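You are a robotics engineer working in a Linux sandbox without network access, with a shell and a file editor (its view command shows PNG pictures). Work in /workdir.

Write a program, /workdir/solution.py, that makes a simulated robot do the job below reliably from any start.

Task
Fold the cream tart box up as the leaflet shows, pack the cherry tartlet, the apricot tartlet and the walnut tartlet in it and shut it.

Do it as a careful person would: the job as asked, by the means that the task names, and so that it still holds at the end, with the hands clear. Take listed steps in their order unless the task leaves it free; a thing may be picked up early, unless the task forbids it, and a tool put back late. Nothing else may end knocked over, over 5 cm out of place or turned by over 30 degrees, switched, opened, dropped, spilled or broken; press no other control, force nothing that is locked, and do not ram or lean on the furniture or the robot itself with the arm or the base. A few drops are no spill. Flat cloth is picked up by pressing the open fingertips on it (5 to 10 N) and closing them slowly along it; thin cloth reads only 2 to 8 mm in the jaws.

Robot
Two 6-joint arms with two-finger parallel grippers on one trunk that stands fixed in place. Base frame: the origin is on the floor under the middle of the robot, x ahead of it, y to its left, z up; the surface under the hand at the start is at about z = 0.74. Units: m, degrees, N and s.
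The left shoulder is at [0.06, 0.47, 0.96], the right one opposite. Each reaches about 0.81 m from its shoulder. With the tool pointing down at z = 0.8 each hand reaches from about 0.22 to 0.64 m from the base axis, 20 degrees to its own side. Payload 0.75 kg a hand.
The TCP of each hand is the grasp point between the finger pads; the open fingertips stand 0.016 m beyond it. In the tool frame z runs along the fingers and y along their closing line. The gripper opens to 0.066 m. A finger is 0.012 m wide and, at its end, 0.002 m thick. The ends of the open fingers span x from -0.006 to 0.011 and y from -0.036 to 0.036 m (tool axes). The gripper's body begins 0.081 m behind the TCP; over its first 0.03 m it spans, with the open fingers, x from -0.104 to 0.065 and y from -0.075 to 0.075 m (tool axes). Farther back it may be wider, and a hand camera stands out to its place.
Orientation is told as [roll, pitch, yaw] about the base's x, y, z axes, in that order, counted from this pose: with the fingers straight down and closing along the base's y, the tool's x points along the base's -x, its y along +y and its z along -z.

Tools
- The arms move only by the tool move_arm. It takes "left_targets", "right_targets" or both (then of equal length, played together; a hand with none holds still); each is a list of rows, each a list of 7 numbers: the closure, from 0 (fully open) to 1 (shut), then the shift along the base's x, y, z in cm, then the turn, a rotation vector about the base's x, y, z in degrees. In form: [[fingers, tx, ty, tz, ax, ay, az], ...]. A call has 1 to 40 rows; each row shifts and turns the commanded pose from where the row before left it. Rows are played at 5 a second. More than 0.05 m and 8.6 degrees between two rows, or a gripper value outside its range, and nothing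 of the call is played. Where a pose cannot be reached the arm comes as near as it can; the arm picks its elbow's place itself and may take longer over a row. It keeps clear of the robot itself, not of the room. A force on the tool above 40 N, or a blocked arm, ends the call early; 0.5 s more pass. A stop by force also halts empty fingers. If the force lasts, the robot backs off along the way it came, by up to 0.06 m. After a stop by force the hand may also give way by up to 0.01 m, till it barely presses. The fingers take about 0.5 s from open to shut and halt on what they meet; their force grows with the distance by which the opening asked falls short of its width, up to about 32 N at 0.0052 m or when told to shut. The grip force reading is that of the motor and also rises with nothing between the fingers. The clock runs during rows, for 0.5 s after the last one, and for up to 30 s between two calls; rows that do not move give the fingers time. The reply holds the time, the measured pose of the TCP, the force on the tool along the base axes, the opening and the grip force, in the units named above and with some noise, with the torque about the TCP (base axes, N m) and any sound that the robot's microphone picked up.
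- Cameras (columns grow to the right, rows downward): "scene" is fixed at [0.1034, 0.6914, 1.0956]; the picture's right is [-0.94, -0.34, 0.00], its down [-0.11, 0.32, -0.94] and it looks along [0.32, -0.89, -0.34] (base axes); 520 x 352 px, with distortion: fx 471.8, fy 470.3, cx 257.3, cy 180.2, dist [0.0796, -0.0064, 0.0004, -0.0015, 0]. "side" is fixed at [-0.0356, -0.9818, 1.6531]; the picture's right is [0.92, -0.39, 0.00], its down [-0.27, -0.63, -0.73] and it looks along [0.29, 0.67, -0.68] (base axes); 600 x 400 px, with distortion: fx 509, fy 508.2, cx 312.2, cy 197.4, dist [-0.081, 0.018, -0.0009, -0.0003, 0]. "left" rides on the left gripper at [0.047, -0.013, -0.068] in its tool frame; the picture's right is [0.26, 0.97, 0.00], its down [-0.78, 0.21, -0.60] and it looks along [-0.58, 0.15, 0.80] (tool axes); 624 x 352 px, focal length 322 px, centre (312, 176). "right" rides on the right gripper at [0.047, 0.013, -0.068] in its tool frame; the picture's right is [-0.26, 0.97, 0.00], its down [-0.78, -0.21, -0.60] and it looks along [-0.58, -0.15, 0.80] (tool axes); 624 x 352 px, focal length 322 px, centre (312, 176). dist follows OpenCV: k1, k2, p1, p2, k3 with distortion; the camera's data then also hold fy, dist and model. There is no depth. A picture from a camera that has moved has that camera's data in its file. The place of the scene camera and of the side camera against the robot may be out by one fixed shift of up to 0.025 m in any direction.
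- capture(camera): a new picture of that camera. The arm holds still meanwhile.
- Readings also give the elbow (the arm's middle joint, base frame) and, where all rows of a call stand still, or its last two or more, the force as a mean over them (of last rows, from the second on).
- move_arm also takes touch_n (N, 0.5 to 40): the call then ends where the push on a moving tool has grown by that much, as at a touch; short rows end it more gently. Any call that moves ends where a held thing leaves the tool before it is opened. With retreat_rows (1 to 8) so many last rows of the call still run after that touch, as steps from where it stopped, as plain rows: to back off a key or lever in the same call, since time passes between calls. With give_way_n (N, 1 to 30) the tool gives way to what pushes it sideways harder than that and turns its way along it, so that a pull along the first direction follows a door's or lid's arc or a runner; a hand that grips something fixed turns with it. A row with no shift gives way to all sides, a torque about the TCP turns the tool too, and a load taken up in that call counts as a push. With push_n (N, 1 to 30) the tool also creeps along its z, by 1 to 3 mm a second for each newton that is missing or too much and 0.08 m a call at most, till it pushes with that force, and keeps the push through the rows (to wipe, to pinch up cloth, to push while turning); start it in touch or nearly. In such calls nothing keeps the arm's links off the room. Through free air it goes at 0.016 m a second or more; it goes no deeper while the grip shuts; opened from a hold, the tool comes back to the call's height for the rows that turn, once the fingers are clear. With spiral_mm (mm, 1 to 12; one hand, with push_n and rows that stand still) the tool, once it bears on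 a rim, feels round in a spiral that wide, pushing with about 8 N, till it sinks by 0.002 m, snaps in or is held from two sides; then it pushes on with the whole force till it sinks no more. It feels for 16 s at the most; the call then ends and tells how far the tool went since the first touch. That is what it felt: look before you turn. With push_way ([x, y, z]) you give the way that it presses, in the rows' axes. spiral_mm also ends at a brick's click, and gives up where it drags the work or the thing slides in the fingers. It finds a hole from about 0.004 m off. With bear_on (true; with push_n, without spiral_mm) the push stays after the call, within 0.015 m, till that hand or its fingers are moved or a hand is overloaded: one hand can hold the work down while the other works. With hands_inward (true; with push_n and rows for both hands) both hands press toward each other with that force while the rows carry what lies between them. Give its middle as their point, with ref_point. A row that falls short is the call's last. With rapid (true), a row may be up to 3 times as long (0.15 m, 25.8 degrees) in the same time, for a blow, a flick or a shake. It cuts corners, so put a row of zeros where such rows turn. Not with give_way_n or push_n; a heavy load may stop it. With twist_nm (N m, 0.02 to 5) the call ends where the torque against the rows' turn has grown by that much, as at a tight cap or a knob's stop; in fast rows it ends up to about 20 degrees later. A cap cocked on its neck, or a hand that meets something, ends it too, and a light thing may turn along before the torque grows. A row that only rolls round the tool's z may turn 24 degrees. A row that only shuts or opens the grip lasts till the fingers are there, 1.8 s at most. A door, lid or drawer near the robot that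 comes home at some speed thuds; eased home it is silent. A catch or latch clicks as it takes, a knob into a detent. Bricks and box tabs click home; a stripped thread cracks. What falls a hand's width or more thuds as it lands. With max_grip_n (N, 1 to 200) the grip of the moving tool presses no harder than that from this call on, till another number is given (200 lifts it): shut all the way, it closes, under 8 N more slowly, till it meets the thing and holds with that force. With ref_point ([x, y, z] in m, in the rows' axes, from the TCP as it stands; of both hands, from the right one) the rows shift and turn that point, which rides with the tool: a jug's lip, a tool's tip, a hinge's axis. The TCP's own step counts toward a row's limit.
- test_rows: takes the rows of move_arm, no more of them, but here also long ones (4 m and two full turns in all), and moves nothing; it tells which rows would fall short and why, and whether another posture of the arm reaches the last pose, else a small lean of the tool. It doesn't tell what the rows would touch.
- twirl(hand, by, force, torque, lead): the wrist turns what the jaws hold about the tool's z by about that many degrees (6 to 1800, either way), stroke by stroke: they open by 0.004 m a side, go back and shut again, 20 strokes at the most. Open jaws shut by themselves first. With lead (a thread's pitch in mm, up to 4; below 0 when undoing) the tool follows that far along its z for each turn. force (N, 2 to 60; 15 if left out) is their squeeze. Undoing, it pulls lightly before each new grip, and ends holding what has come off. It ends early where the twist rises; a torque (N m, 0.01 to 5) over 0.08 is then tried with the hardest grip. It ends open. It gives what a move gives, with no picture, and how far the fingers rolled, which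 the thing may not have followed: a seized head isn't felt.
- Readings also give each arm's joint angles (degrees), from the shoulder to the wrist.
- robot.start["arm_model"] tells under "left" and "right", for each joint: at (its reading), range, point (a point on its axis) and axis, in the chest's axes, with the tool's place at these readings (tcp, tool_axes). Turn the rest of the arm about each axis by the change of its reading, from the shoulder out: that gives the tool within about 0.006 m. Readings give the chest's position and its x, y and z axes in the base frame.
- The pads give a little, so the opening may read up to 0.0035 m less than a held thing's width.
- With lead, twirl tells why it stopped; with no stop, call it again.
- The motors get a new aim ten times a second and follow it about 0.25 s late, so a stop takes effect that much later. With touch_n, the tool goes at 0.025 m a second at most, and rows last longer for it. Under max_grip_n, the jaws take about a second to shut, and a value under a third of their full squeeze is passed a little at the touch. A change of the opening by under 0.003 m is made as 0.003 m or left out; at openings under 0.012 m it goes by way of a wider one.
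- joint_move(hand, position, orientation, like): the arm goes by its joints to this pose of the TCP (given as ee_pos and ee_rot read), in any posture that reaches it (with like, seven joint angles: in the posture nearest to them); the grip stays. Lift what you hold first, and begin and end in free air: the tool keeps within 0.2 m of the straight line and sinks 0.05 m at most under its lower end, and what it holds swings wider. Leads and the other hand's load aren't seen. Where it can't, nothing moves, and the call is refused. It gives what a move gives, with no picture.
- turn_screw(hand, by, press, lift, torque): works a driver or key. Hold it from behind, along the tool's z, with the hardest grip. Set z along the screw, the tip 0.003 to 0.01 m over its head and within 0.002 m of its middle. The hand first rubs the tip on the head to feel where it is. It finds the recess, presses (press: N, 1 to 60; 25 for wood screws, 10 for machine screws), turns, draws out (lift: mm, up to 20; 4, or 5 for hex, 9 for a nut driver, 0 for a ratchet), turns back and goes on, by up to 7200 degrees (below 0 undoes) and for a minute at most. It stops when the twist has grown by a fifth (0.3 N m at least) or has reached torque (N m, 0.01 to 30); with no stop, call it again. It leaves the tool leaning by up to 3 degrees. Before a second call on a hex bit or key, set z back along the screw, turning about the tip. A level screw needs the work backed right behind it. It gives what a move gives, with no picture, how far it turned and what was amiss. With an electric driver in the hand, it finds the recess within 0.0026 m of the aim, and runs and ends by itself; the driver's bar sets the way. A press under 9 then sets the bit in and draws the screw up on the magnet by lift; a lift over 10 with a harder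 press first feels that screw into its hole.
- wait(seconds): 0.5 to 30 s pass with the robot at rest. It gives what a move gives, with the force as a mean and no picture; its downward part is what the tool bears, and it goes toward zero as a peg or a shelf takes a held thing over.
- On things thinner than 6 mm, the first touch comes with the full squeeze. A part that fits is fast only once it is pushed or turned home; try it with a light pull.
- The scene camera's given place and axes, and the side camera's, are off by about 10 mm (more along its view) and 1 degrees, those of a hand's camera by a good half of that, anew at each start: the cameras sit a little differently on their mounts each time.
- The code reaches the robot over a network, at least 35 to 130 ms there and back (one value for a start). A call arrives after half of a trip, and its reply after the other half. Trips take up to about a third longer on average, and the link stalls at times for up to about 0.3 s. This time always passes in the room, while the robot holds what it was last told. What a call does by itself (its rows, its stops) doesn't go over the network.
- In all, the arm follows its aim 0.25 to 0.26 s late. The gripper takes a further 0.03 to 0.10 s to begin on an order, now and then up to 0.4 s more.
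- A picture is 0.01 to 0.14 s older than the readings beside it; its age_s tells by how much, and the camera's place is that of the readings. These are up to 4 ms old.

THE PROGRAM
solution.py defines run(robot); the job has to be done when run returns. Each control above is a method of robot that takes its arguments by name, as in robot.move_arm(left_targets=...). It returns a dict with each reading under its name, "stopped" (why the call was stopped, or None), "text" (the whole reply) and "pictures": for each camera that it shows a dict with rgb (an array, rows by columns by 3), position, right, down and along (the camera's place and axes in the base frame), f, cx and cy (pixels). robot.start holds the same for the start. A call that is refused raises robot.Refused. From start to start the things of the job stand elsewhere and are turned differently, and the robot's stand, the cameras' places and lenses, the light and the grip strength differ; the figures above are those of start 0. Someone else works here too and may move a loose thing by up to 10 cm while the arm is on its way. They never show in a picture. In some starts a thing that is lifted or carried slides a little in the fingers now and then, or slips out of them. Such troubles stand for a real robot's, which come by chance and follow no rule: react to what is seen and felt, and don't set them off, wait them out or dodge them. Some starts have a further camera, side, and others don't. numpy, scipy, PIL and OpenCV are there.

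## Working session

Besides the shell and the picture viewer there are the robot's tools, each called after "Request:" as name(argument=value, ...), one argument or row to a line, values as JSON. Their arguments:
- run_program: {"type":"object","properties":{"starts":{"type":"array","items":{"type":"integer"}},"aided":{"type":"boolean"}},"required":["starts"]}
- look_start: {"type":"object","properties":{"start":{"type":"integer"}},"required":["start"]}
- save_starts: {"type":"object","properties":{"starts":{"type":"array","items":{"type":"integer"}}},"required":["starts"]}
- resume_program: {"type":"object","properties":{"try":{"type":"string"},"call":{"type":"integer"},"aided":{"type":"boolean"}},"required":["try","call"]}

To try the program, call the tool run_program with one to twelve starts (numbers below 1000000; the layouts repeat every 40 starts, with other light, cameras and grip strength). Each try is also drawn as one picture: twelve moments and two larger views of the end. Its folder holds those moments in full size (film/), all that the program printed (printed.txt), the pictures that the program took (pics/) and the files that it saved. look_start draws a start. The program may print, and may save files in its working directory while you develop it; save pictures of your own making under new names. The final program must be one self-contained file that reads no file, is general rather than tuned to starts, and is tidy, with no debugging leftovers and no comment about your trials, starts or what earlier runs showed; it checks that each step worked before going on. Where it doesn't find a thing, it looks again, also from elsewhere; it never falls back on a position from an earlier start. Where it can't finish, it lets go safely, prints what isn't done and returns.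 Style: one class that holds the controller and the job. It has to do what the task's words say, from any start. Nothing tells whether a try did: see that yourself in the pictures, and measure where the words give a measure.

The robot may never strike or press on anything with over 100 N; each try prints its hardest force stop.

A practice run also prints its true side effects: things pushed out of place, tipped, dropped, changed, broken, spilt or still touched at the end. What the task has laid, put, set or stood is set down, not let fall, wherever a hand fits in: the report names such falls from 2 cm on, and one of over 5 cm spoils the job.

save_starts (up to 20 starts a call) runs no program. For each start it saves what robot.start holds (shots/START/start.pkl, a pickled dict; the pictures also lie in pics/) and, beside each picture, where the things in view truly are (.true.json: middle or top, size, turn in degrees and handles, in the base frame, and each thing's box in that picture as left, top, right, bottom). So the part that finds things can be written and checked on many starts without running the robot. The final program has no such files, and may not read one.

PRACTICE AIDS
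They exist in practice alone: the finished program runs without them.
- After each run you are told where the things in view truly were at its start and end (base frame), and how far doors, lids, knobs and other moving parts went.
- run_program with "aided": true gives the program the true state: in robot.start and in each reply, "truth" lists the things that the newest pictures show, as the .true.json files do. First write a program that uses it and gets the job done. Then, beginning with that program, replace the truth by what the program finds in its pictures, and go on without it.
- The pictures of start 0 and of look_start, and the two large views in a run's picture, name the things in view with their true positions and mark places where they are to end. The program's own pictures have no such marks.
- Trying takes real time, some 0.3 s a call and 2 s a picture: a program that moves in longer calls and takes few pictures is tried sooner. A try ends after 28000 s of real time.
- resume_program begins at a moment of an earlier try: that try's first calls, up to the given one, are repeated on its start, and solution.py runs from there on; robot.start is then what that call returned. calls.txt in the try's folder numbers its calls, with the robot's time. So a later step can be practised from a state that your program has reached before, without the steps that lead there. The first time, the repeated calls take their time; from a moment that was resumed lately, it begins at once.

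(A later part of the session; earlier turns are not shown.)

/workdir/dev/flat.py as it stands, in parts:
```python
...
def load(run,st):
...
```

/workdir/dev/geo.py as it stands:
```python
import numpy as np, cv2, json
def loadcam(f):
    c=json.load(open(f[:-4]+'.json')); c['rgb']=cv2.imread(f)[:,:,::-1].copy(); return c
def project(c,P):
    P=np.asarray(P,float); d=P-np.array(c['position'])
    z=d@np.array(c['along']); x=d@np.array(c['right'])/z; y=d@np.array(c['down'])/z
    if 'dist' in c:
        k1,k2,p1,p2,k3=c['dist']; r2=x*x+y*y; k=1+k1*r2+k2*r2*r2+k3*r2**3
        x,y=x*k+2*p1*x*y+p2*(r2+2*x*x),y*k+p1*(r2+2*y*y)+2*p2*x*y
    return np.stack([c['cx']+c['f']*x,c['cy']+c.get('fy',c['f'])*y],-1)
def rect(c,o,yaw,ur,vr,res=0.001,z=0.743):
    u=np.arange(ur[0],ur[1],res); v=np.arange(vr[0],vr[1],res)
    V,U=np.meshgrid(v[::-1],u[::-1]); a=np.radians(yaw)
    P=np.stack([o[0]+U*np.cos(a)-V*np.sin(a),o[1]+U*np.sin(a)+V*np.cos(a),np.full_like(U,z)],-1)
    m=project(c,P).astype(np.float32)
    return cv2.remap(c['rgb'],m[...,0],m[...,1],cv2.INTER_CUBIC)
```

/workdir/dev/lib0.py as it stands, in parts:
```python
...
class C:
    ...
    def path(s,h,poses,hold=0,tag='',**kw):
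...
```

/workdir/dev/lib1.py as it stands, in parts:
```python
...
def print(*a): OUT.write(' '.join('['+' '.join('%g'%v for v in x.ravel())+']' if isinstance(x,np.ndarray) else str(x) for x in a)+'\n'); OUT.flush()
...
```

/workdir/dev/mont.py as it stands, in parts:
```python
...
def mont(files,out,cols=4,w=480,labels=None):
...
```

```bash
cd /workdir && cat dev/fing.py dev/flat.py dev/lib0.py
```

```text
import sys;sys.path.insert(0,'/workdir/dev')
from lib0 import *
from scipy.optimize import least_squares
F=322.3;CX,CY=312,176
def nominal(h):
    sg=1 if h=='right' else -1
    r=np.array([-0.2565*sg,0.9665,0]); a=np.array([-0.5765,-0.153*sg,0.8025]); r/=np.linalg.norm(r); a-=r*(a@r); a/=np.linalg.norm(a)
    return np.array([0.0478,0.0135*sg,-0.068]),np.array([r,np.cross(a,r),a]).T
def proj(P,c,R):
    d=(P-c)@R; return np.stack([CX+F*d[...,0]/d[...,2],CY+F*d[...,1]/d[...,2]],-1)
def back(px,c,R,y):
    d=R@np.array([(px[0]-CX)/F,(px[1]-CY)/F,1]); return c+d*(y-c[1])/d[1]
def segs(m,gap=0.066):
    # m: xa,za,xb,zb, far slope x,y, near offset y, near slope x,y
    xa,za,xb,zb,fx,fy,ny,nx,nyy=m; out=[]
    for sg in(-1,1):
        y=sg*gap/2
        A=np.array([xa,y,za]);B=np.array([xb,y,zb]);A2=A+[0,sg*ny,0]
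        out+=[(A,B,sg),(B,B+0.035*np.array([fx,sg*fy,-1]),sg),(A2+0.03*np.array([nx,sg*nyy,-1]),A2,sg)]
    return out
def samples(m,gap=0.066):
    P=[];T=[];S=[]
    for k,(a,b,sg) in enumerate(segs(m,gap)):
        n=8 if k%3==0 else 16
        for t in np.linspace(0.15,0.85,n) if k%3==0 else np.linspace(0.05,0.95,n): P.append(a+t*(b-a));T.append((b-a)/np.linalg.norm(b-a));S.append(sg)
    return np.array(P),np.array(T),np.array(S)
def geom(m,c,R):
    P,T,S=samples(m); p=proj(P,c,R); t=proj(P+1e-4*T,c,R)-p; t/=np.linalg.norm(t,axis=1)[:,None]
    return p,np.stack([t[:,1],-t[:,0]],1)*-S[:,None]
def samp(img,p): return cv2.remap(img,p[...,0].astype(np.float32),p[...,1].astype(np.float32),cv2.INTER_LINEAR,borderMode=cv2.BORDER_REPLICATE)
def search(img,p,n,rng):
    o=np.arange(-rng-1.5,rng+1.6,0.5); v=samp(img,p[:,None]+o[None,:,None]*n[:,None])
    d=v[:,4:]-v[:,:-4]; o=o[2:-2]; k=np.argmax(d[:,1:-1],1)+1; i=np.arange(len(p))
    a,b,c=d[i,k-1],d[i,k],d[i,k+1]
    return o[k]+0.5*np.clip(0.5*(a-c)/np.minimum(a-2*b+c,-1e-6),-1,1),b
if __name__=='__main__':
    c,R=nominal('right')
    for px,y in(((198.5,151),-.033),((212.5,176.5),-.033),((426.5,94),.033),((427.5,126.5),.033),((185,330),-.033),((545,330),.033)): print(1000*back(px,c,R,y))
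    m=np.array([0.0035,0.016,-0.006,0.016,-0.3,0,0.001,0.3,0.3])
    data=[]
    for h in HANDS:
        for s in range(40):
            d=pickle.load(open(f'shots/{s}/start.pkl','rb')); g=np.sqrt(d['pictures'][h]['rgb'].astype(np.float32).mean(2)); data.append([h,s,g,np.zeros(6)])
    def cam(h,x): c,R=nominal(h); return c+x[:3],Rot.from_rotvec(x[3:]).as_matrix()@R
    # first model from one picture
    L={0:[(198.5,151),(212.5,176.5)],1:[(212.5,176.5),(185,330)],2:[(198.5,151),(20,257)],3:[(426.5,94),(427.5,126.5)],4:[(427.5,126.5),(545,330)],5:[(430,92.5),(620,112)]}
    def r0(x):
        m=np.r_[x[0],0.016,x[1],0.016,x[2],0,x[3:6]]; c,R=cam('right',np.r_[x[6:9],0,0,0]); r=[]
        for k,(a,b,sg) in enumerate(segs(m)):
            pa,pb=proj(a,c,R),proj(b,c,R); t=(pb-pa)/np.linalg.norm(pb-pa)
            r+=[(np.array(q)-pa)@[t[1],-t[0]] for q in L[k]]
        return np.r_[r,x[6:9]*100]
    x=least_squares(r0,[0.005,-0.006,-0.3,0.001,0.3,0.3,0,0,0],x_scale=[1e-3,1e-3,.1,1e-3,.1,.1,1e-3,1e-3,1e-3]); print(x.x,x.fun.round(1)); x=x.x
    m=np.r_[x[0],0.016,x[1],0.016,x[2],0,x[3:6]]
    for D in data:
        h,s,g,_=D; gb=cv2.GaussianBlur(g,(0,0),1.5); best=(-1e9,)
        c0,R=nominal(h); P,_,_=samples(m); p,n=geom(m,c0,R)
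        G=np.stack(np.meshgrid(*[np.arange(-8,8.1,1)*1e-3]*3),-1).reshape(-1,3)
        pp=proj(P[None]-G[:,None],c0,R); sc=np.clip(samp(gb,pp+3*n)-samp(gb,pp-3*n),-1,2.5).mean(1)
        D[3]=np.r_[G[np.argmax(sc)],0,0,0]; D.append(sc.max())
    W=np.array([1/3e-3]*3+[1/0.008]*3)*0.7
    for it,rng in enumerate((6,3,2,2)):
        obs=[]
        for D in data:
            p,n=geom(m,*cam(D[0],D[3])); o,st=search(D[2],p,n,rng); w=np.clip((st-0.7)/1.5,0,1); q=p+o[:,None]*n
            f=lambda x,m=m,q=q,w=w,h=D[0]:(lambda pn:((q-pn[0])*pn[1]).sum(1)*w)(geom(m,*cam(h,x)))
            r=least_squares(lambda x:np.r_[f(x),x*W],D[3],x_scale=1e-3,loss='soft_l1',f_scale=0.5,max_nfev=8); D[3]=r.x
            J=np.array([(f(r.x+1e-6*e)-f(r.x))/1e-6 for e in np.eye(6)]).T
            Jm=np.array([(f(r.x,m+1e-6*e)-f(r.x))/1e-6 for e in np.eye(9)]).T
            obs.append((f(r.x),J,Jm,r.x))
        H=np.zeros((9,9));b=np.zeros(9)
        for r,J,Jm,x in obs:
            w=1/(1+(r/0.5)**2); A=J.T@(J*w[:,None])+np.diag(W**2); Bm=J.T@(Jm*w[:,None]); gx=J.T@(w*r)+W**2*x
            H+=Jm.T@(Jm*w[:,None])-Bm.T@np.linalg.solve(A,Bm); b+=Jm.T@(w*r)-Bm.T@np.linalg.solve(A,gx)
        H+=np.diag([1e4,1e5,1e4,1e5,1,1,1e4,1,1]); m=m-np.linalg.solve(H,b); print(m, np.median([np.median(np.abs(o[0])) for o in obs]))
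    for h in HANDS:
        X=np.array([D[3] for D in data if D[0]==h]); X=X*[1e3,1e3,1e3,57.3,57.3,57.3]; print(h,X.mean(0),X.std(0),np.abs(X).max(0))
    print(np.round([D[4] for D in data],1))
    ims=[]
    for D in [data[k] for k in (2,5,8,42,45,48)]:
        im=cv2.imread(f'shots/{D[1]}/pics/000_{D[0]}.png'); im=cv2.resize((255*(im/255.)**0.6).astype(np.uint8),None,fx=3,fy=3)
        p,n=geom(m,*cam(D[0],D[3]))
        for a in p: cv2.circle(im,tuple(int(v) for v in (a+0.5)*3),2,(0,0,255),-1)
        ims.append(im[180:660,450:1410])
    cv2.imwrite('v/a.png',np.vstack([np.hstack([ims[i],ims[i+3]]) for i in range(3)]))
from fing import *
import json,glob
from geo import loadcam
FM=np.array([0.0091,0.016,-0.0004,0.0161,-0.363,0.1005,0.003,0.2057,0.4218])
def fcam(h,x): c,R=nominal(h); return c+x[:3],Rot.from_rotvec(x[3:]).as_matrix()@R
def fit_fingers(rgb,h):
    g=np.sqrt(rgb.astype(np.float32).mean(2)); gb=cv2.GaussianBlur(g,(0,0),1.2); c0,R=nominal(h); P,_,_=samples(FM); p,n=geom(FM,c0,R)
    x=np.zeros(3)
    for rng,st,k in((15,1.5,4),(2,0.5,2)):
        G=x+np.stack(np.meshgrid(*[np.arange(-rng,rng+.01,st)*1e-3]*3),-1).reshape(-1,3)
        pp=proj(P[None]-G[:,None],c0,R); sc=np.clip(samp(gb,pp+k*n)-samp(gb,pp-k*n),-1,2.5).mean(1); x=G[np.argmax(sc)]
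    x=np.r_[x,0,0,0]; W=np.array([1/5e-3]*3+[1/0.007]*3)*0.7
    for rng in(4,2,1.5):
        p,n=geom(FM,*fcam(h,x)); o,st=search(g,p,n,rng); w=np.clip((st-0.7)/1.5,0,1); q=p+o[:,None]*n
        f=lambda x:(lambda pn:((q-pn[0])*pn[1]).sum(1)*w)(geom(FM,*fcam(h,x)))
        x=least_squares(lambda x:np.r_[f(x),x*W],x,x_scale=1e-3,loss='soft_l1',f_scale=0.3,max_nfev=10).x
    return x,np.median(np.abs(f(x)))
HALF=[(0,194.9),(37,194.9),(38,197.9),(71,197.9),(72,194.9),(92.2,194.9),(94.2,141.6),(97.7,141.6),(97.7,91.6),(99.8,91.6),(99.8,147),(136,147),(146,128.5),(146,88.4),(147.9,88.4),(147.9,-89),(146,-89),(146,-126.5),(135.5,-145.9),(100,-145.9),(100,-90),(97.5,-90),(97.5,-142.8),(93.2,-142.8),(93.2,-148),(101,-149.7),(111.5,-157.5),(122.6,-170.6),(135,-193),(135,-291.5),(93.5,-307.8),(93.5,-314.7),(88,-314.7),(77,-356.7),(0,-356.7)]
SLOT=[(35.5,82.7),(35.5,86.6),(71,86.6),(71,82.7),(35.5,82.7)]
def outline(H=HALF,S=SLOT,step=5):
    P=[];N=[];I=[]
    for j,poly in enumerate((H,S)):
        poly=np.array(poly,float)
        for i,(a,b) in enumerate(zip(poly[:-1],poly[1:])):
            L=np.linalg.norm(b-a)
            if L<6: continue
            t=(b-a)/L; n=np.array([-t[1],t[0]])*(1 if j==0 else -1); k=int(np.ceil((L-3)/step))
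            for s in (np.arange(k)+0.5)/k*(L-3)+1.5:
                for sg in(1,-1): P.append([*((a+s*t)*[sg,1]),3]); N.append([*(n*[sg,1]),0]); I.append(j*100+i)
    return np.array(P)/1e3,np.array(N),np.array(I)
def fmask(h,x,gap):
    c,R=fcam(h,x); M=np.zeros((352,624),np.uint8)
    for sg in(-1,1):
        pts=[]
        for dz in(0,0.062):
            for X in(-0.0004-0.40*dz,0.0091+0.25*dz):
                for Y in(0.08*dz,0.003+0.45*dz): pts.append([X,sg*(gap/2+Y),0.016-dz])
        cv2.fillConvexPoly(M,cv2.convexHull(proj(np.array(pts),c,R).astype(np.int32)),1)
    return cv2.dilate(M,np.ones((7,7),np.uint8))
def fit_pose(rgb,c,R,M,P,N,rngs=(25,18,12,7,4,2,2)):
    # camera pose (box frame)
    g=np.log(rgb[...,2].astype(np.float32)+0.3*rgb[...,1]+10); g=cv2.GaussianBlur(g,(0,0),0.6); x=np.zeros(6)
    def cam(x): D=Rot.from_rotvec(x[3:]).as_matrix(); piv=c+R[:,2]*0.09; return piv+x[:3]+D@(c-piv),D@R
    W=np.array([1/6e-3]*3+[1/0.05]*3)
    for rng in rngs:
        cc,RR=cam(x); p=proj(P,cc,RR); T=np.cross(N,[0,0,1]); t=proj(P+1e-4*T,cc,RR)-p; t/=np.linalg.norm(t,axis=1)[:,None]; n=np.stack([t[:,1],-t[:,0]],1)
        n*=np.sign(((proj(P+1e-4*N,cc,RR)-p)*n).sum(1))[:,None]
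        ok=((P-cc)@RR[:,2]>0.03)&(p[:,0]>4)&(p[:,0]<620)&(p[:,1]>4)&(p[:,1]<348)
        o,st=search(g,p,-n,rng); q=p-o[:,None]*n
        ok&=(q[:,0]>2)&(q[:,0]<622)&(q[:,1]>2)&(q[:,1]<350)&(samp(M.astype(np.float32),q[:,None])[:,0]<0.1)&(samp(M.astype(np.float32),p[:,None])[:,0]<0.1)&(st>0.12)
        f=lambda x:((q-proj(P,*cam(x)))*n).sum(1)[ok]
        r=least_squares(lambda x:np.r_[f(x),x*W],x,x_scale=1e-3,loss='cauchy',f_scale=max(0.4,rng/6),max_nfev=12); x=r.x
    cc,RR=cam(x); d=np.c_[(q-[CX,CY])/F,np.ones(len(q))]@RR.T; Q=cc+d*((0.003-cc[2])/d[:,2])[:,None]
    J=r.jac; cov=np.linalg.inv(J.T@J)*0.25
    return cc,RR,np.median(np.abs(f(x))),ok,Q,(J[:-6].T@J[:-6]/0.25)
def load(run,st):
    log=pickle.load(open(run+'/log.pkl','rb')); ps=json.load(open('dev/poses.json'))[str(st%40)]
    o=np.array([*ps['c'],0.74]); B=rot([0,0,1],ps['yaw']); out=[]
    fs={h:sorted(glob.glob(run+f'/pics/*_{h}.png'))[1:] for h in HANDS}; last=None
    for e in log[1:]:
        if e['name']=='capture' and e['kw']['camera'] in HANDS:
            h=e['kw']['camera']; out.append(dict(h=h,f=fs[h].pop(0),L=last['L'],prev=prev,e=last))
        elif e['name']=='move_arm': prev=last; last=e
    return log[0]['L'],o,B,out

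def coarse(rgb,c,R,M,P,N):
    g=np.log(rgb[...,2].astype(np.float32)+0.3*rgb[...,1]+10); g=cv2.GaussianBlur(g,(0,0),2); Mf=cv2.dilate(M,np.ones((9,9),np.uint8)).astype(np.float32)
    piv=c+R[:,2]*0.09; best=(-1e9,)
    a=np.radians(np.arange(-8,8.1,1.33)); G=Rot.from_rotvec(np.stack(np.meshgrid(a,a,a),-1).reshape(-1,3)).as_matrix()
    P=P[::2];N=N[::2]
    cs=piv+G@(c-piv); Rs=G@R
    def pr(P):
        d=np.einsum('kni,kij->knj',P[None]-cs[:,None],Rs); return np.stack([CX+F*d[...,0]/np.abs(d[...,2]),CY+F*d[...,1]/np.abs(d[...,2])],-1)
    p=pr(P); n=pr(P+1e-3*N)-p; n/=np.linalg.norm(n,axis=-1,keepdims=True)
    ok=(p[...,0]>0)&(p[...,0]<624)&(p[...,1]>0)&(p[...,1]<352)&(samp(Mf,p)<0.1)
    sc=(np.clip(samp(g,p-5*n)-samp(g,p+5*n),-0.4,0.4)*ok).sum(1); k=np.argmax(sc)
    return cs[k],Rs[k]
import numpy as np, cv2, time, pickle
from scipy.spatial.transform import Rotation as Rot
np.set_printoptions(suppress=True,linewidth=200,precision=4)
R0=np.diag([-1.,1,-1])
HANDS=('left','right')
def rpy(r): return Rot.from_euler('xyz',r,degrees=True).as_matrix()@R0
def rot(axis,deg): return Rot.from_rotvec(np.radians(deg)*np.asarray(axis,float)/np.linalg.norm(axis)).as_matrix()
def rvec(R): return Rot.from_matrix(R).as_rotvec()
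JI=[0,1,3,4,5,6]
class Arm:
    def __init__(s,m,chest=(0,0,0.96)):
        s.at=np.radians(np.array(m['at'])[JI]); s.lim=np.radians(np.array(m['range'])[JI])
        s.pt=np.array(m['point'])[JI]+chest; s.ax=np.array(m['axis'])[JI]; s.ax/=np.linalg.norm(s.ax,axis=1)[:,None]
        s.tcp=np.array(m['tcp'])+chest; s.R=Rot.from_matrix(np.array(m['tool_axes']).T).as_matrix()
    def fk(s,q):
        Rs=Rot.from_rotvec(s.ax*(q-s.at)[:,None]).as_matrix()
        R=np.eye(3); t=np.zeros(3); P=np.zeros((6,3)); A=np.zeros((6,3))
        for i in range(6):
            P[i]=R@s.pt[i]+t; A[i]=R@s.ax[i]
            t=t+R@(s.pt[i]-Rs[i]@s.pt[i]); R=R@Rs[i]
        p=R@s.tcp+t
        return p,R@s.R,np.vstack([np.cross(A,p-P).T,A.T]),P
    def ik(s,p,R,q,n=40):
        q=q.copy(); W=np.array([1,1,1,.2,.2,.2])
        for i in range(n):
            a,B,J,_=s.fk(q); e=np.r_[p-a,rvec(R@B.T)]*W
            if np.linalg.norm(e)<1e-5: break
            J=J*W[:,None]; d=np.linalg.solve(J.T@J+1e-5*np.eye(6),J.T@e)
            q=np.clip(q+d*min(1,0.4/np.abs(d).max()),s.lim[:,0],s.lim[:,1])
        return q,np.linalg.norm(e)
class C:
    def __init__(s,robot):
        s.r=robot; s.last=robot.start; s.log=[]; s.n=0
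        s.arm={h:Arm(robot.start['arm_model'][h]) for h in HANDS} if 'arm_model' in robot.start else None
        s.p={h:np.array(s.last[h+'_ee_pos']) for h in HANDS}
        s.R={h:rpy(s.last[h+'_ee_rot']) for h in HANDS}
        s.g={'left':0,'right':0}; s.T={}; s.note(robot.start,'start',{})
    def note(s,L,name,kw):
        for t in L.get('truth',[]): s.T[t['name'].replace('cream tart box ','')]=t
        s.log.append(dict(n=s.n,name=name,kw=kw,L={k:v for k,v in L.items() if k!='pictures'},p=dict(s.p),R=dict(s.R),g=dict(s.g)))
    def call(s,name,**kw):
        L=getattr(s.r,name)(**kw); s.n+=1
        if 'clock' in L: s.last=L
        s.note(L,name,kw); return L
    def save(s): pickle.dump(s.log,open('log.pkl','wb'))
    def q(s,h): return np.radians(np.array(s.last[h+'_joint angles'])[JI])
    def pos(s,h): return np.array(s.last[h+'_ee_pos'])
    def ori(s,h): return rpy(s.last[h+'_ee_rot'])
    def cap(s,cam): return s.call('capture',camera=cam)['pictures'][cam]
    def ang(s): return {k:t['now'] for k,t in s.T.items() if 'now' in t and abs(t['now'])>0.5}
    def box(s):
        b=s.T['cream tart box']; a=np.radians(b['yaw']-180)
        for k,sg in(('front wall',1),('back wall',-1)):
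            if k in s.T and 0: pass
        u=np.array([np.cos(a),np.sin(a),0]); return np.array([*b['centre'][:2],0.74]),np.array([u,[-u[1],u[0],0],[0,0,1]]).T
    def rep(s,h,tag=''):
        L=s.last
        b=s.T.get('cream tart box',{})
        print(s.n,tag,h[0],'p',(1000*s.pos(h)).round(1),'err',(1000*(s.pos(h)-s.p[h])).round(1),'rerr',np.degrees(rvec(s.ori(h)@s.R[h].T)).round(1),'F',L[h+'_contact_force'],'gap',round(1000*L[h+'_finger_gap'],1),L[h+'_grasp_force'],L['stopped'] or '',L['clock'],b.get('centre'),b.get('yaw'),b.get('tilt'),s.ang())
    def path(s,h,poses,hold=0,tag='',**kw):
        rows=[]
        for p,R,g in poses:
            rows.append([float(g),*map(float,100*(p-s.p[h])),*map(float,np.degrees(rvec(R@s.R[h].T)))])
            s.p[h],s.R[h],s.g[h]=np.array(p),R,g
        rows+=[[float(s.g[h]),0,0,0,0,0,0]]*hold
        for i in range(0,len(rows),40):
            L=s.call('move_arm',**{h+'_targets':rows[i:i+40]},**kw)
            if L['stopped']: break
        s.rep(h,tag)
        return L
    def go(s,h,p=None,R=None,g=None,step=0.03,astep=7,n=1,**kw):
        p=s.p[h] if p is None else np.array(p,float); R=s.R[h] if R is None else R; g=s.g[h] if g is None else g
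        d=p-s.p[h]; w=rvec(R@s.R[h].T)
        n=max(n,int(np.ceil(max(np.linalg.norm(d)/step,np.degrees(np.linalg.norm(w))/astep))))
        return s.path(h,[(s.p[h]+d*k/n,Rot.from_rotvec(w*k/n).as_matrix()@s.R[h],s.g[h]+(g-s.g[h])*k/n) for k in range(1,n+1)],**kw)
    def reach(s,h,p,R):
        q,e=s.arm[h].ik(np.array(p),R,s.q(h)); return e<1e-4 and q[2]>np.radians(18)
```

View /workdir/start0/pics/000_side.png

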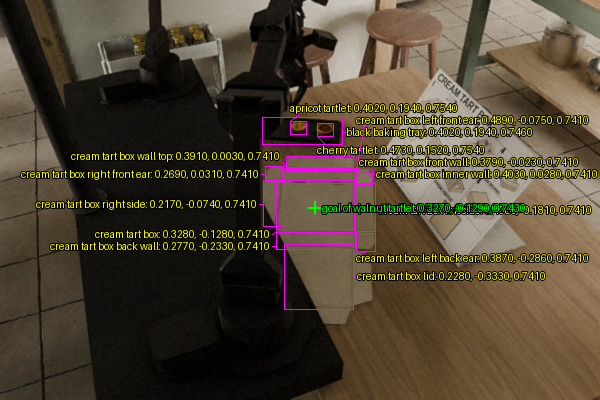

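```bash
cd /workdir && ls runs | tail -20 && ls runs/069*/ runs/067*/pics | head -60 && cat dev/mont.py dev/geo.py && python3 - <<'E'
import pickle,json
d=pickle.load(open('shots/8/start.pkl','rb'))
print({k:(v if k not in('pictures','arm_model','text') else '...') for k,v in d.items()})
print({k:{kk:(vv if kk!='rgb' else vv.shape) for kk,vv in v.items()} for k,v in d['pictures'].items()})
print(d['arm_model'])
E
```

```text
050_start8
051_start8
052_start8
053_start8
054_start8
055_start8
056_start8
057_start8
058_start8
059_start8
060_start8
061_start8
062_start8
063_start8
064_start8
065_start8
066_start8
067_start8
068_start8
069_start8
runs/067_start8/pics:
300_right.json
300_right.png
302_side.json
302_side.png
305_left.json
305_left.png
316_left.json
316_left.png
321_left.json
321_left.png
332_left.json
332_left.png
338_left.json
338_left.png
348_left.json
348_left.png
362_side.json
362_side.png
363_left.json
363_left.png

runs/069_start8/:
calls.txt
film
film.png
log.pkl
out.txt
pics
printed.txt
solution.py
state321.pkl
state327.pkl
state333.pkl
import cv2,numpy as np,sys
def mont(files,out,cols=4,w=480,labels=None):
    ims=[]
    for i,f in enumerate(files):
        a=cv2.imread(f) if isinstance(f,str) else f
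        h=int(w*0.667)
        s=min(w/a.shape[1],h/a.shape[0]); a=cv2.resize(a,None,fx=s,fy=s,interpolation=cv2.INTER_AREA if s<1 else cv2.INTER_CUBIC)
        c=np.zeros((h,w,3),np.uint8); c[:a.shape[0],:a.shape[1]]=a[:h,:w]
        cv2.putText(c,str(labels[i] if labels else i),(4,18),0,0.6,(0,255,255),2)
        ims.append(c)
    while len(ims)%cols: ims.append(np.zeros_like(ims[0]))
    cv2.imwrite(out,np.vstack([np.hstack(ims[i:i+cols]) for i in range(0,len(ims),cols)]))
import numpy as np, cv2, json
def loadcam(f):
    c=json.load(open(f[:-4]+'.json')); c['rgb']=cv2.imread(f)[:,:,::-1].copy(); return c
def project(c,P):
    P=np.asarray(P,float); d=P-np.array(c['position'])
    z=d@np.array(c['along']); x=d@np.array(c['right'])/z; y=d@np.array(c['down'])/z
    if 'dist' in c:
        k1,k2,p1,p2,k3=c['dist']; r2=x*x+y*y; k=1+k1*r2+k2*r2*r2+k3*r2**3
        x,y=x*k+2*p1*x*y+p2*(r2+2*x*x),y*k+p1*(r2+2*y*y)+2*p2*x*y
    return np.stack([c['cx']+c['f']*x,c['cy']+c.get('fy',c['f'])*y],-1)
def rect(c,o,yaw,ur,vr,res=0.001,z=0.743):
    u=np.arange(ur[0],ur[1],res); v=np.arange(vr[0],vr[1],res)
    V,U=np.meshgrid(v[::-1],u[::-1]); a=np.radians(yaw)
    P=np.stack([o[0]+U*np.cos(a)-V*np.sin(a),o[1]+U*np.sin(a)+V*np.cos(a),np.full_like(U,z)],-1)
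    m=project(c,P).astype(np.float32)
    return cv2.remap(c['rgb'],m[...,0],m[...,1],cv2.INTER_CUBIC)
{'stopped': None, 'text': '...', 'clock': 0.0, 'left_ee_pos': [0.3659, 0.2538, 0.9941], 'left_ee_rot': [0.7, 1.0, -0.1], 'left_contact_force': [0.1, 0.0, 0.4], 'left_ft_torque': [-0.04, -0.01, -0.01], 'left_finger_gap': 0.0659, 'left_grasp_force': 0.1, 'left_joint angles': [35.3, 4.9, 0.0, 96.6, 0.0, 79.7, 35.1], 'left_elbow': [0.129, 0.4212, 1.2542], 'right_ee_pos': [0.3439, -0.0735, 1.0002], 'right_ee_rot': [-1.2, 0.8, 0.4], 'right_contact_force': [0.1, -0.3, -0.4], 'right_ft_torque': [0.01, -0.01, 0.0], 'right_finger_gap': 0.0659, 'right_grasp_force': 0.0, 'right_joint angles': [54.4, 27.8, 0.0, 61.7, -0.1, 91.9, 54.0], 'right_elbow': [0.1721, -0.313, 1.1971], 'chest position': [0.0001, -0.0, 0.9602], 'chest axes': [[1.0, 0.0, 0.0], [0.0, 1.0, 0.0], [0.0, 0.0, 1.0]], 'pictures': '...', 'arm_model': '...'}
{'scene': {'position': array([ 0.1308, -0.7908,  1.2288]), 'right': array([ 0.9137, -0.4064,  0.    ]), 'down': array([-0.2028, -0.4558, -0.8667]), 'along': array([ 0.3522,  0.7919, -0.4989]), 'f': 368.5, 'cx': 257.3, 'cy': 180.2, 'fy': 367.4, 'dist': array([ 0.0796, -0.0064,  0.0004, -0.0015,  0.    ]), 'model': 'radial', 'age_s': 0.03, 'rgb': (352, 520, 3)}, 'right': {'position': array([ 0.2973, -0.0601,  1.0686]), 'right': array([ 0.25  ,  0.968 , -0.0237]), 'down': array([ 0.7835, -0.1878,  0.5923]), 'along': array([ 0.5689, -0.1666, -0.8054]), 'f': 322.3, 'cx': 312.0, 'cy': 176.0, 'age_s': 0.047, 'rgb': (352, 624, 3)}, 'left': {'position': array([0.3187, 0.2379, 1.0629]), 'right': array([-0.2526,  0.9674,  0.0148]), 'down': array([0.7855, 0.196 , 0.5871]), 'along': array([ 0.565 ,  0.1599, -0.8094]), 'f': 322.3, 'cx': 312.0, 'cy': 176.0, 'age_s': 0.025, 'rgb':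 (352, 624, 3)}, 'side': {'position': array([-0.1607,  0.4065,  1.3369]), 'right': array([-0.621 , -0.7838,  0.    ]), 'down': array([-0.4392,  0.348 , -0.8283]), 'along': array([ 0.6492, -0.5143, -0.5604]), 'f': 509.0, 'cx': 312.2, 'cy': 197.4, 'fy': 508.2, 'dist': array([-0.081 ,  0.018 , -0.0009, -0.0003,  0.    ]), 'model': 'radial', 'age_s': 0.023, 'rgb': (400, 600, 3)}}
{'left': {'at': [35.26, 4.88, 0.01, 96.64, 0.04, 79.73, 35.06], 'range': [[-175.0, 175.0], [-104.0, 70.0], [0.0, 0.0], [2.0, 178.0], [-175.0, 175.0], [-105.0, 126.0], [-175.0, 175.0]], 'point': [[0.06, 0.47, -0.0481], [0.06, 0.47, 0.0], [0.06, 0.47, 0.0], [0.1293, 0.421, 0.2938], [0.2893, 0.3079, 0.2539], [0.3693, 0.2513, 0.2339], [0.3674, 0.2526, 0.1292]], 'axis': [[0.0, 0.0, -1.0], [0.5773, 0.8165, 0.0], [0.0, 0.0, 0.0], [0.5773, 0.8165, 0.0], [-0.8001, 0.5656, 0.1998], [0.5772, 0.8166, -0.0007], [0.0183, -0.0121, 0.9998]], 'slides': [False, False, False, False, False, False, False], 'tcp': [0.3658, 0.2537, 0.0342], 'tool_axes': [[-0.9998, 0.0024, 0.0175], [0.0026, 0.9999, 0.012], [-0.0175, 0.0121, -0.9998]]}, 'right': {'at': [54.43, 27.85, 0.01, 61.66, -0.05, 91.93, 53.98], 'range': [[-175.0, 175.0], [-104.0, 70.0], [0.0, 0.0], [2.0, 178.0], [-175.0, 175.0], [-105.0, 126.0], [-175.0, 175.0]], 'point': [[0.06, -0.47, -0.048], [0.06, -0.47, 0.0], [0.06, -0.47, 0.0], [0.1722, -0.3132, 0.2374], [0.2885, -0.1505, 0.2391], [0.3467, -0.0692, 0.24], [0.3452, -0.0714, 0.1353]], 'axis': [[0.0, 0.0, 1.0], [-0.8134, 0.5817, 0.0], [0.0, 0.0, 0.0], [-0.8134, 0.5817, 0.0], [0.5817, 0.8134, 0.0085], [-0.8134, 0.5817, -0.0009], [-0.014, -0.021, -0.9997]], 'slides': [False, False, False, False, False, False, False], 'tcp': [0.344, -0.0734, 0.0403], 'tool_axes': [[-0.9999, -0.0068, 0.0133], [-0.0071, 0.9998, -0.0209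], [-0.0132, -0.021, -0.9997]]}}
```

```bash
cd /workdir && python3 - <<'E'
import glob,cv2,numpy as np,sys
sys.path.insert(0,'dev')
from mont import mont
fs=[]
for r in ('015','039','051','055','058','062','066','067','069'):
    f=[x for x in sorted(glob.glob(f'runs/{r}*/pics/*.png')) if ('left' in x or 'right' in x)]
    print(r,[x.split('/')[-1][:-4] for x in f])
    fs+=f[-2:]
mont([(255*(cv2.imread(f)/255.)**0.75).astype(np.uint8) for f in fs],'v/a.png',4,416,[f.split('/')[1][:3]+' '+f.split('/')[-1][:-4] for f in fs])
E
```

```text
015 []
039 []
051 []
055 []
058 []
062 ['222_left', '233_left']
066 ['275_right', '287_right', '299_right']
067 ['300_right', '305_left', '316_left', '321_left', '332_left', '338_left', '348_left', '363_left']
069 ['378_left', '391_left']
```

View /workdir/v/a.png

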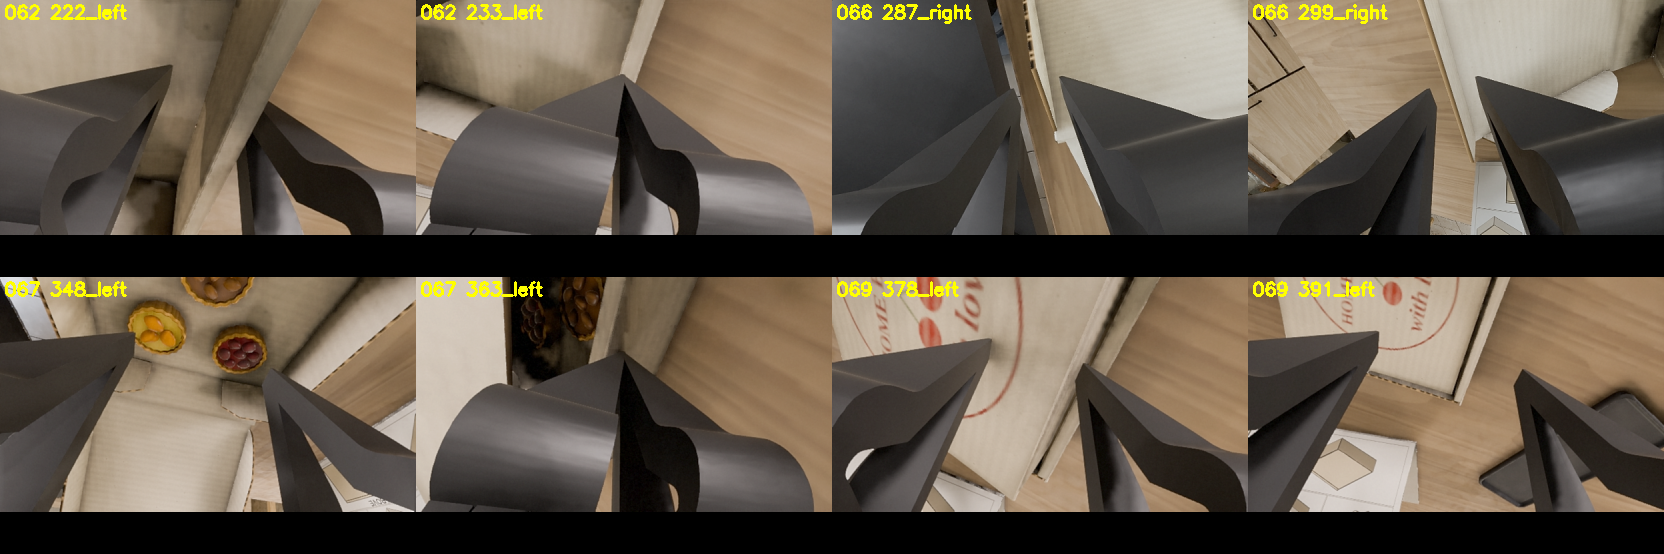

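```bash
cd /workdir && python3 - <<'E'
import glob,cv2,numpy as np,sys
sys.path.insert(0,'dev')
from mont import mont
fs=[f'shots/{s}/pics/000_{c}.png' for s in (3,11,14,22,27) for c in ('scene','right','left')]
mont([(255*(cv2.imread(f)/255.)**0.85).astype(np.uint8) for f in fs],'v/a.png',3,480,[f.split('/')[1]+' '+f.split('/')[-1][4:-4] for f in fs])
E
for r in runs/*; do n=$(ls $r/pics/*.png 2>/dev/null | wc -l); [ $n -gt 0 ] && echo -n "$r:$n "; done; cat shots/8/pics/000_scene.true.json | head -c 1500
```

```text
runs/060_start8:2 runs/061_start8:2 runs/062_start8:2 runs/063_start8:4 runs/064_start8:10 runs/065_start8:6 runs/066_start8:11 runs/067_start8:10 runs/068_start8:7 runs/069_start8:4 {"time_s": 0.0, "things": [{"name": "cream tart box", "centre": [0.391, -0.061, 0.741], "size": [0.195, 0.183, 0.003], "yaw": 169.0, "tilt": 0, "foot_top_z": [0.74, 0.743], "box": [195, 179, 287, 228]}, {"name": "cherry tartlet", "centre": [0.416, 0.274, 0.754], "size": [0.05, 0.05, 0.019], "yaw": -110.0, "tilt": 0, "foot_top_z": [0.745, 0.764], "box": [199, 138, 215, 149]}, {"name": "cream tart box inside", "top": [0.391, -0.063, 0.743], "size": [0.168, 0.146], "yaw": 169.0}, {"name": "apricot tartlet", "centre": [0.492, 0.242, 0.754], "size": [0.05, 0.05, 0.019], "yaw": -70.0, "tilt": 0, "foot_top_z": [0.745, 0.764], "box": [225, 138, 241, 149]}, {"name": "walnut tartlet", "centre": [0.567, 0.21, 0.754], "size": [0.05, 0.05, 0.019], "yaw": -30.0, "tilt": 0, "foot_top_z": [0.745, 0.764], "box": [251, 138, 266, 149]}, {"name": "cream tart box right side", "centre": [0.271, -0.039, 0.741], "moves": "turns", "axis": [0.18, 0.98, 0.0], "pivot": [0.295, -0.043, 0.741], "now": 0.0, "shut_open": [90.0, 0.0], "box": [175, 187, 201, 231]}, {"name": "cream tart box back wall", "centre":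 [0.37, -0.176, 0.741], "moves": "turns", "axis": [-0.98, 0.18, 0.0], "pivot": [0.375, -0.151, 0.741], "now": -0.0, "shut_open": [90.0, 0.0], "box": [202, 217, 293, 243]}, {"name": "black baking tray", "centre": [0.492, 0.242, 0.746], "size": [0.11, 0.26, 0.012], "yaw": -110.0, "tilt": 0, "foot_top_z": [0.74, 0.752], "box": [190, 137, 274, 155]}, {"name": "cream tart box right back ear", "centre": [0.25
```

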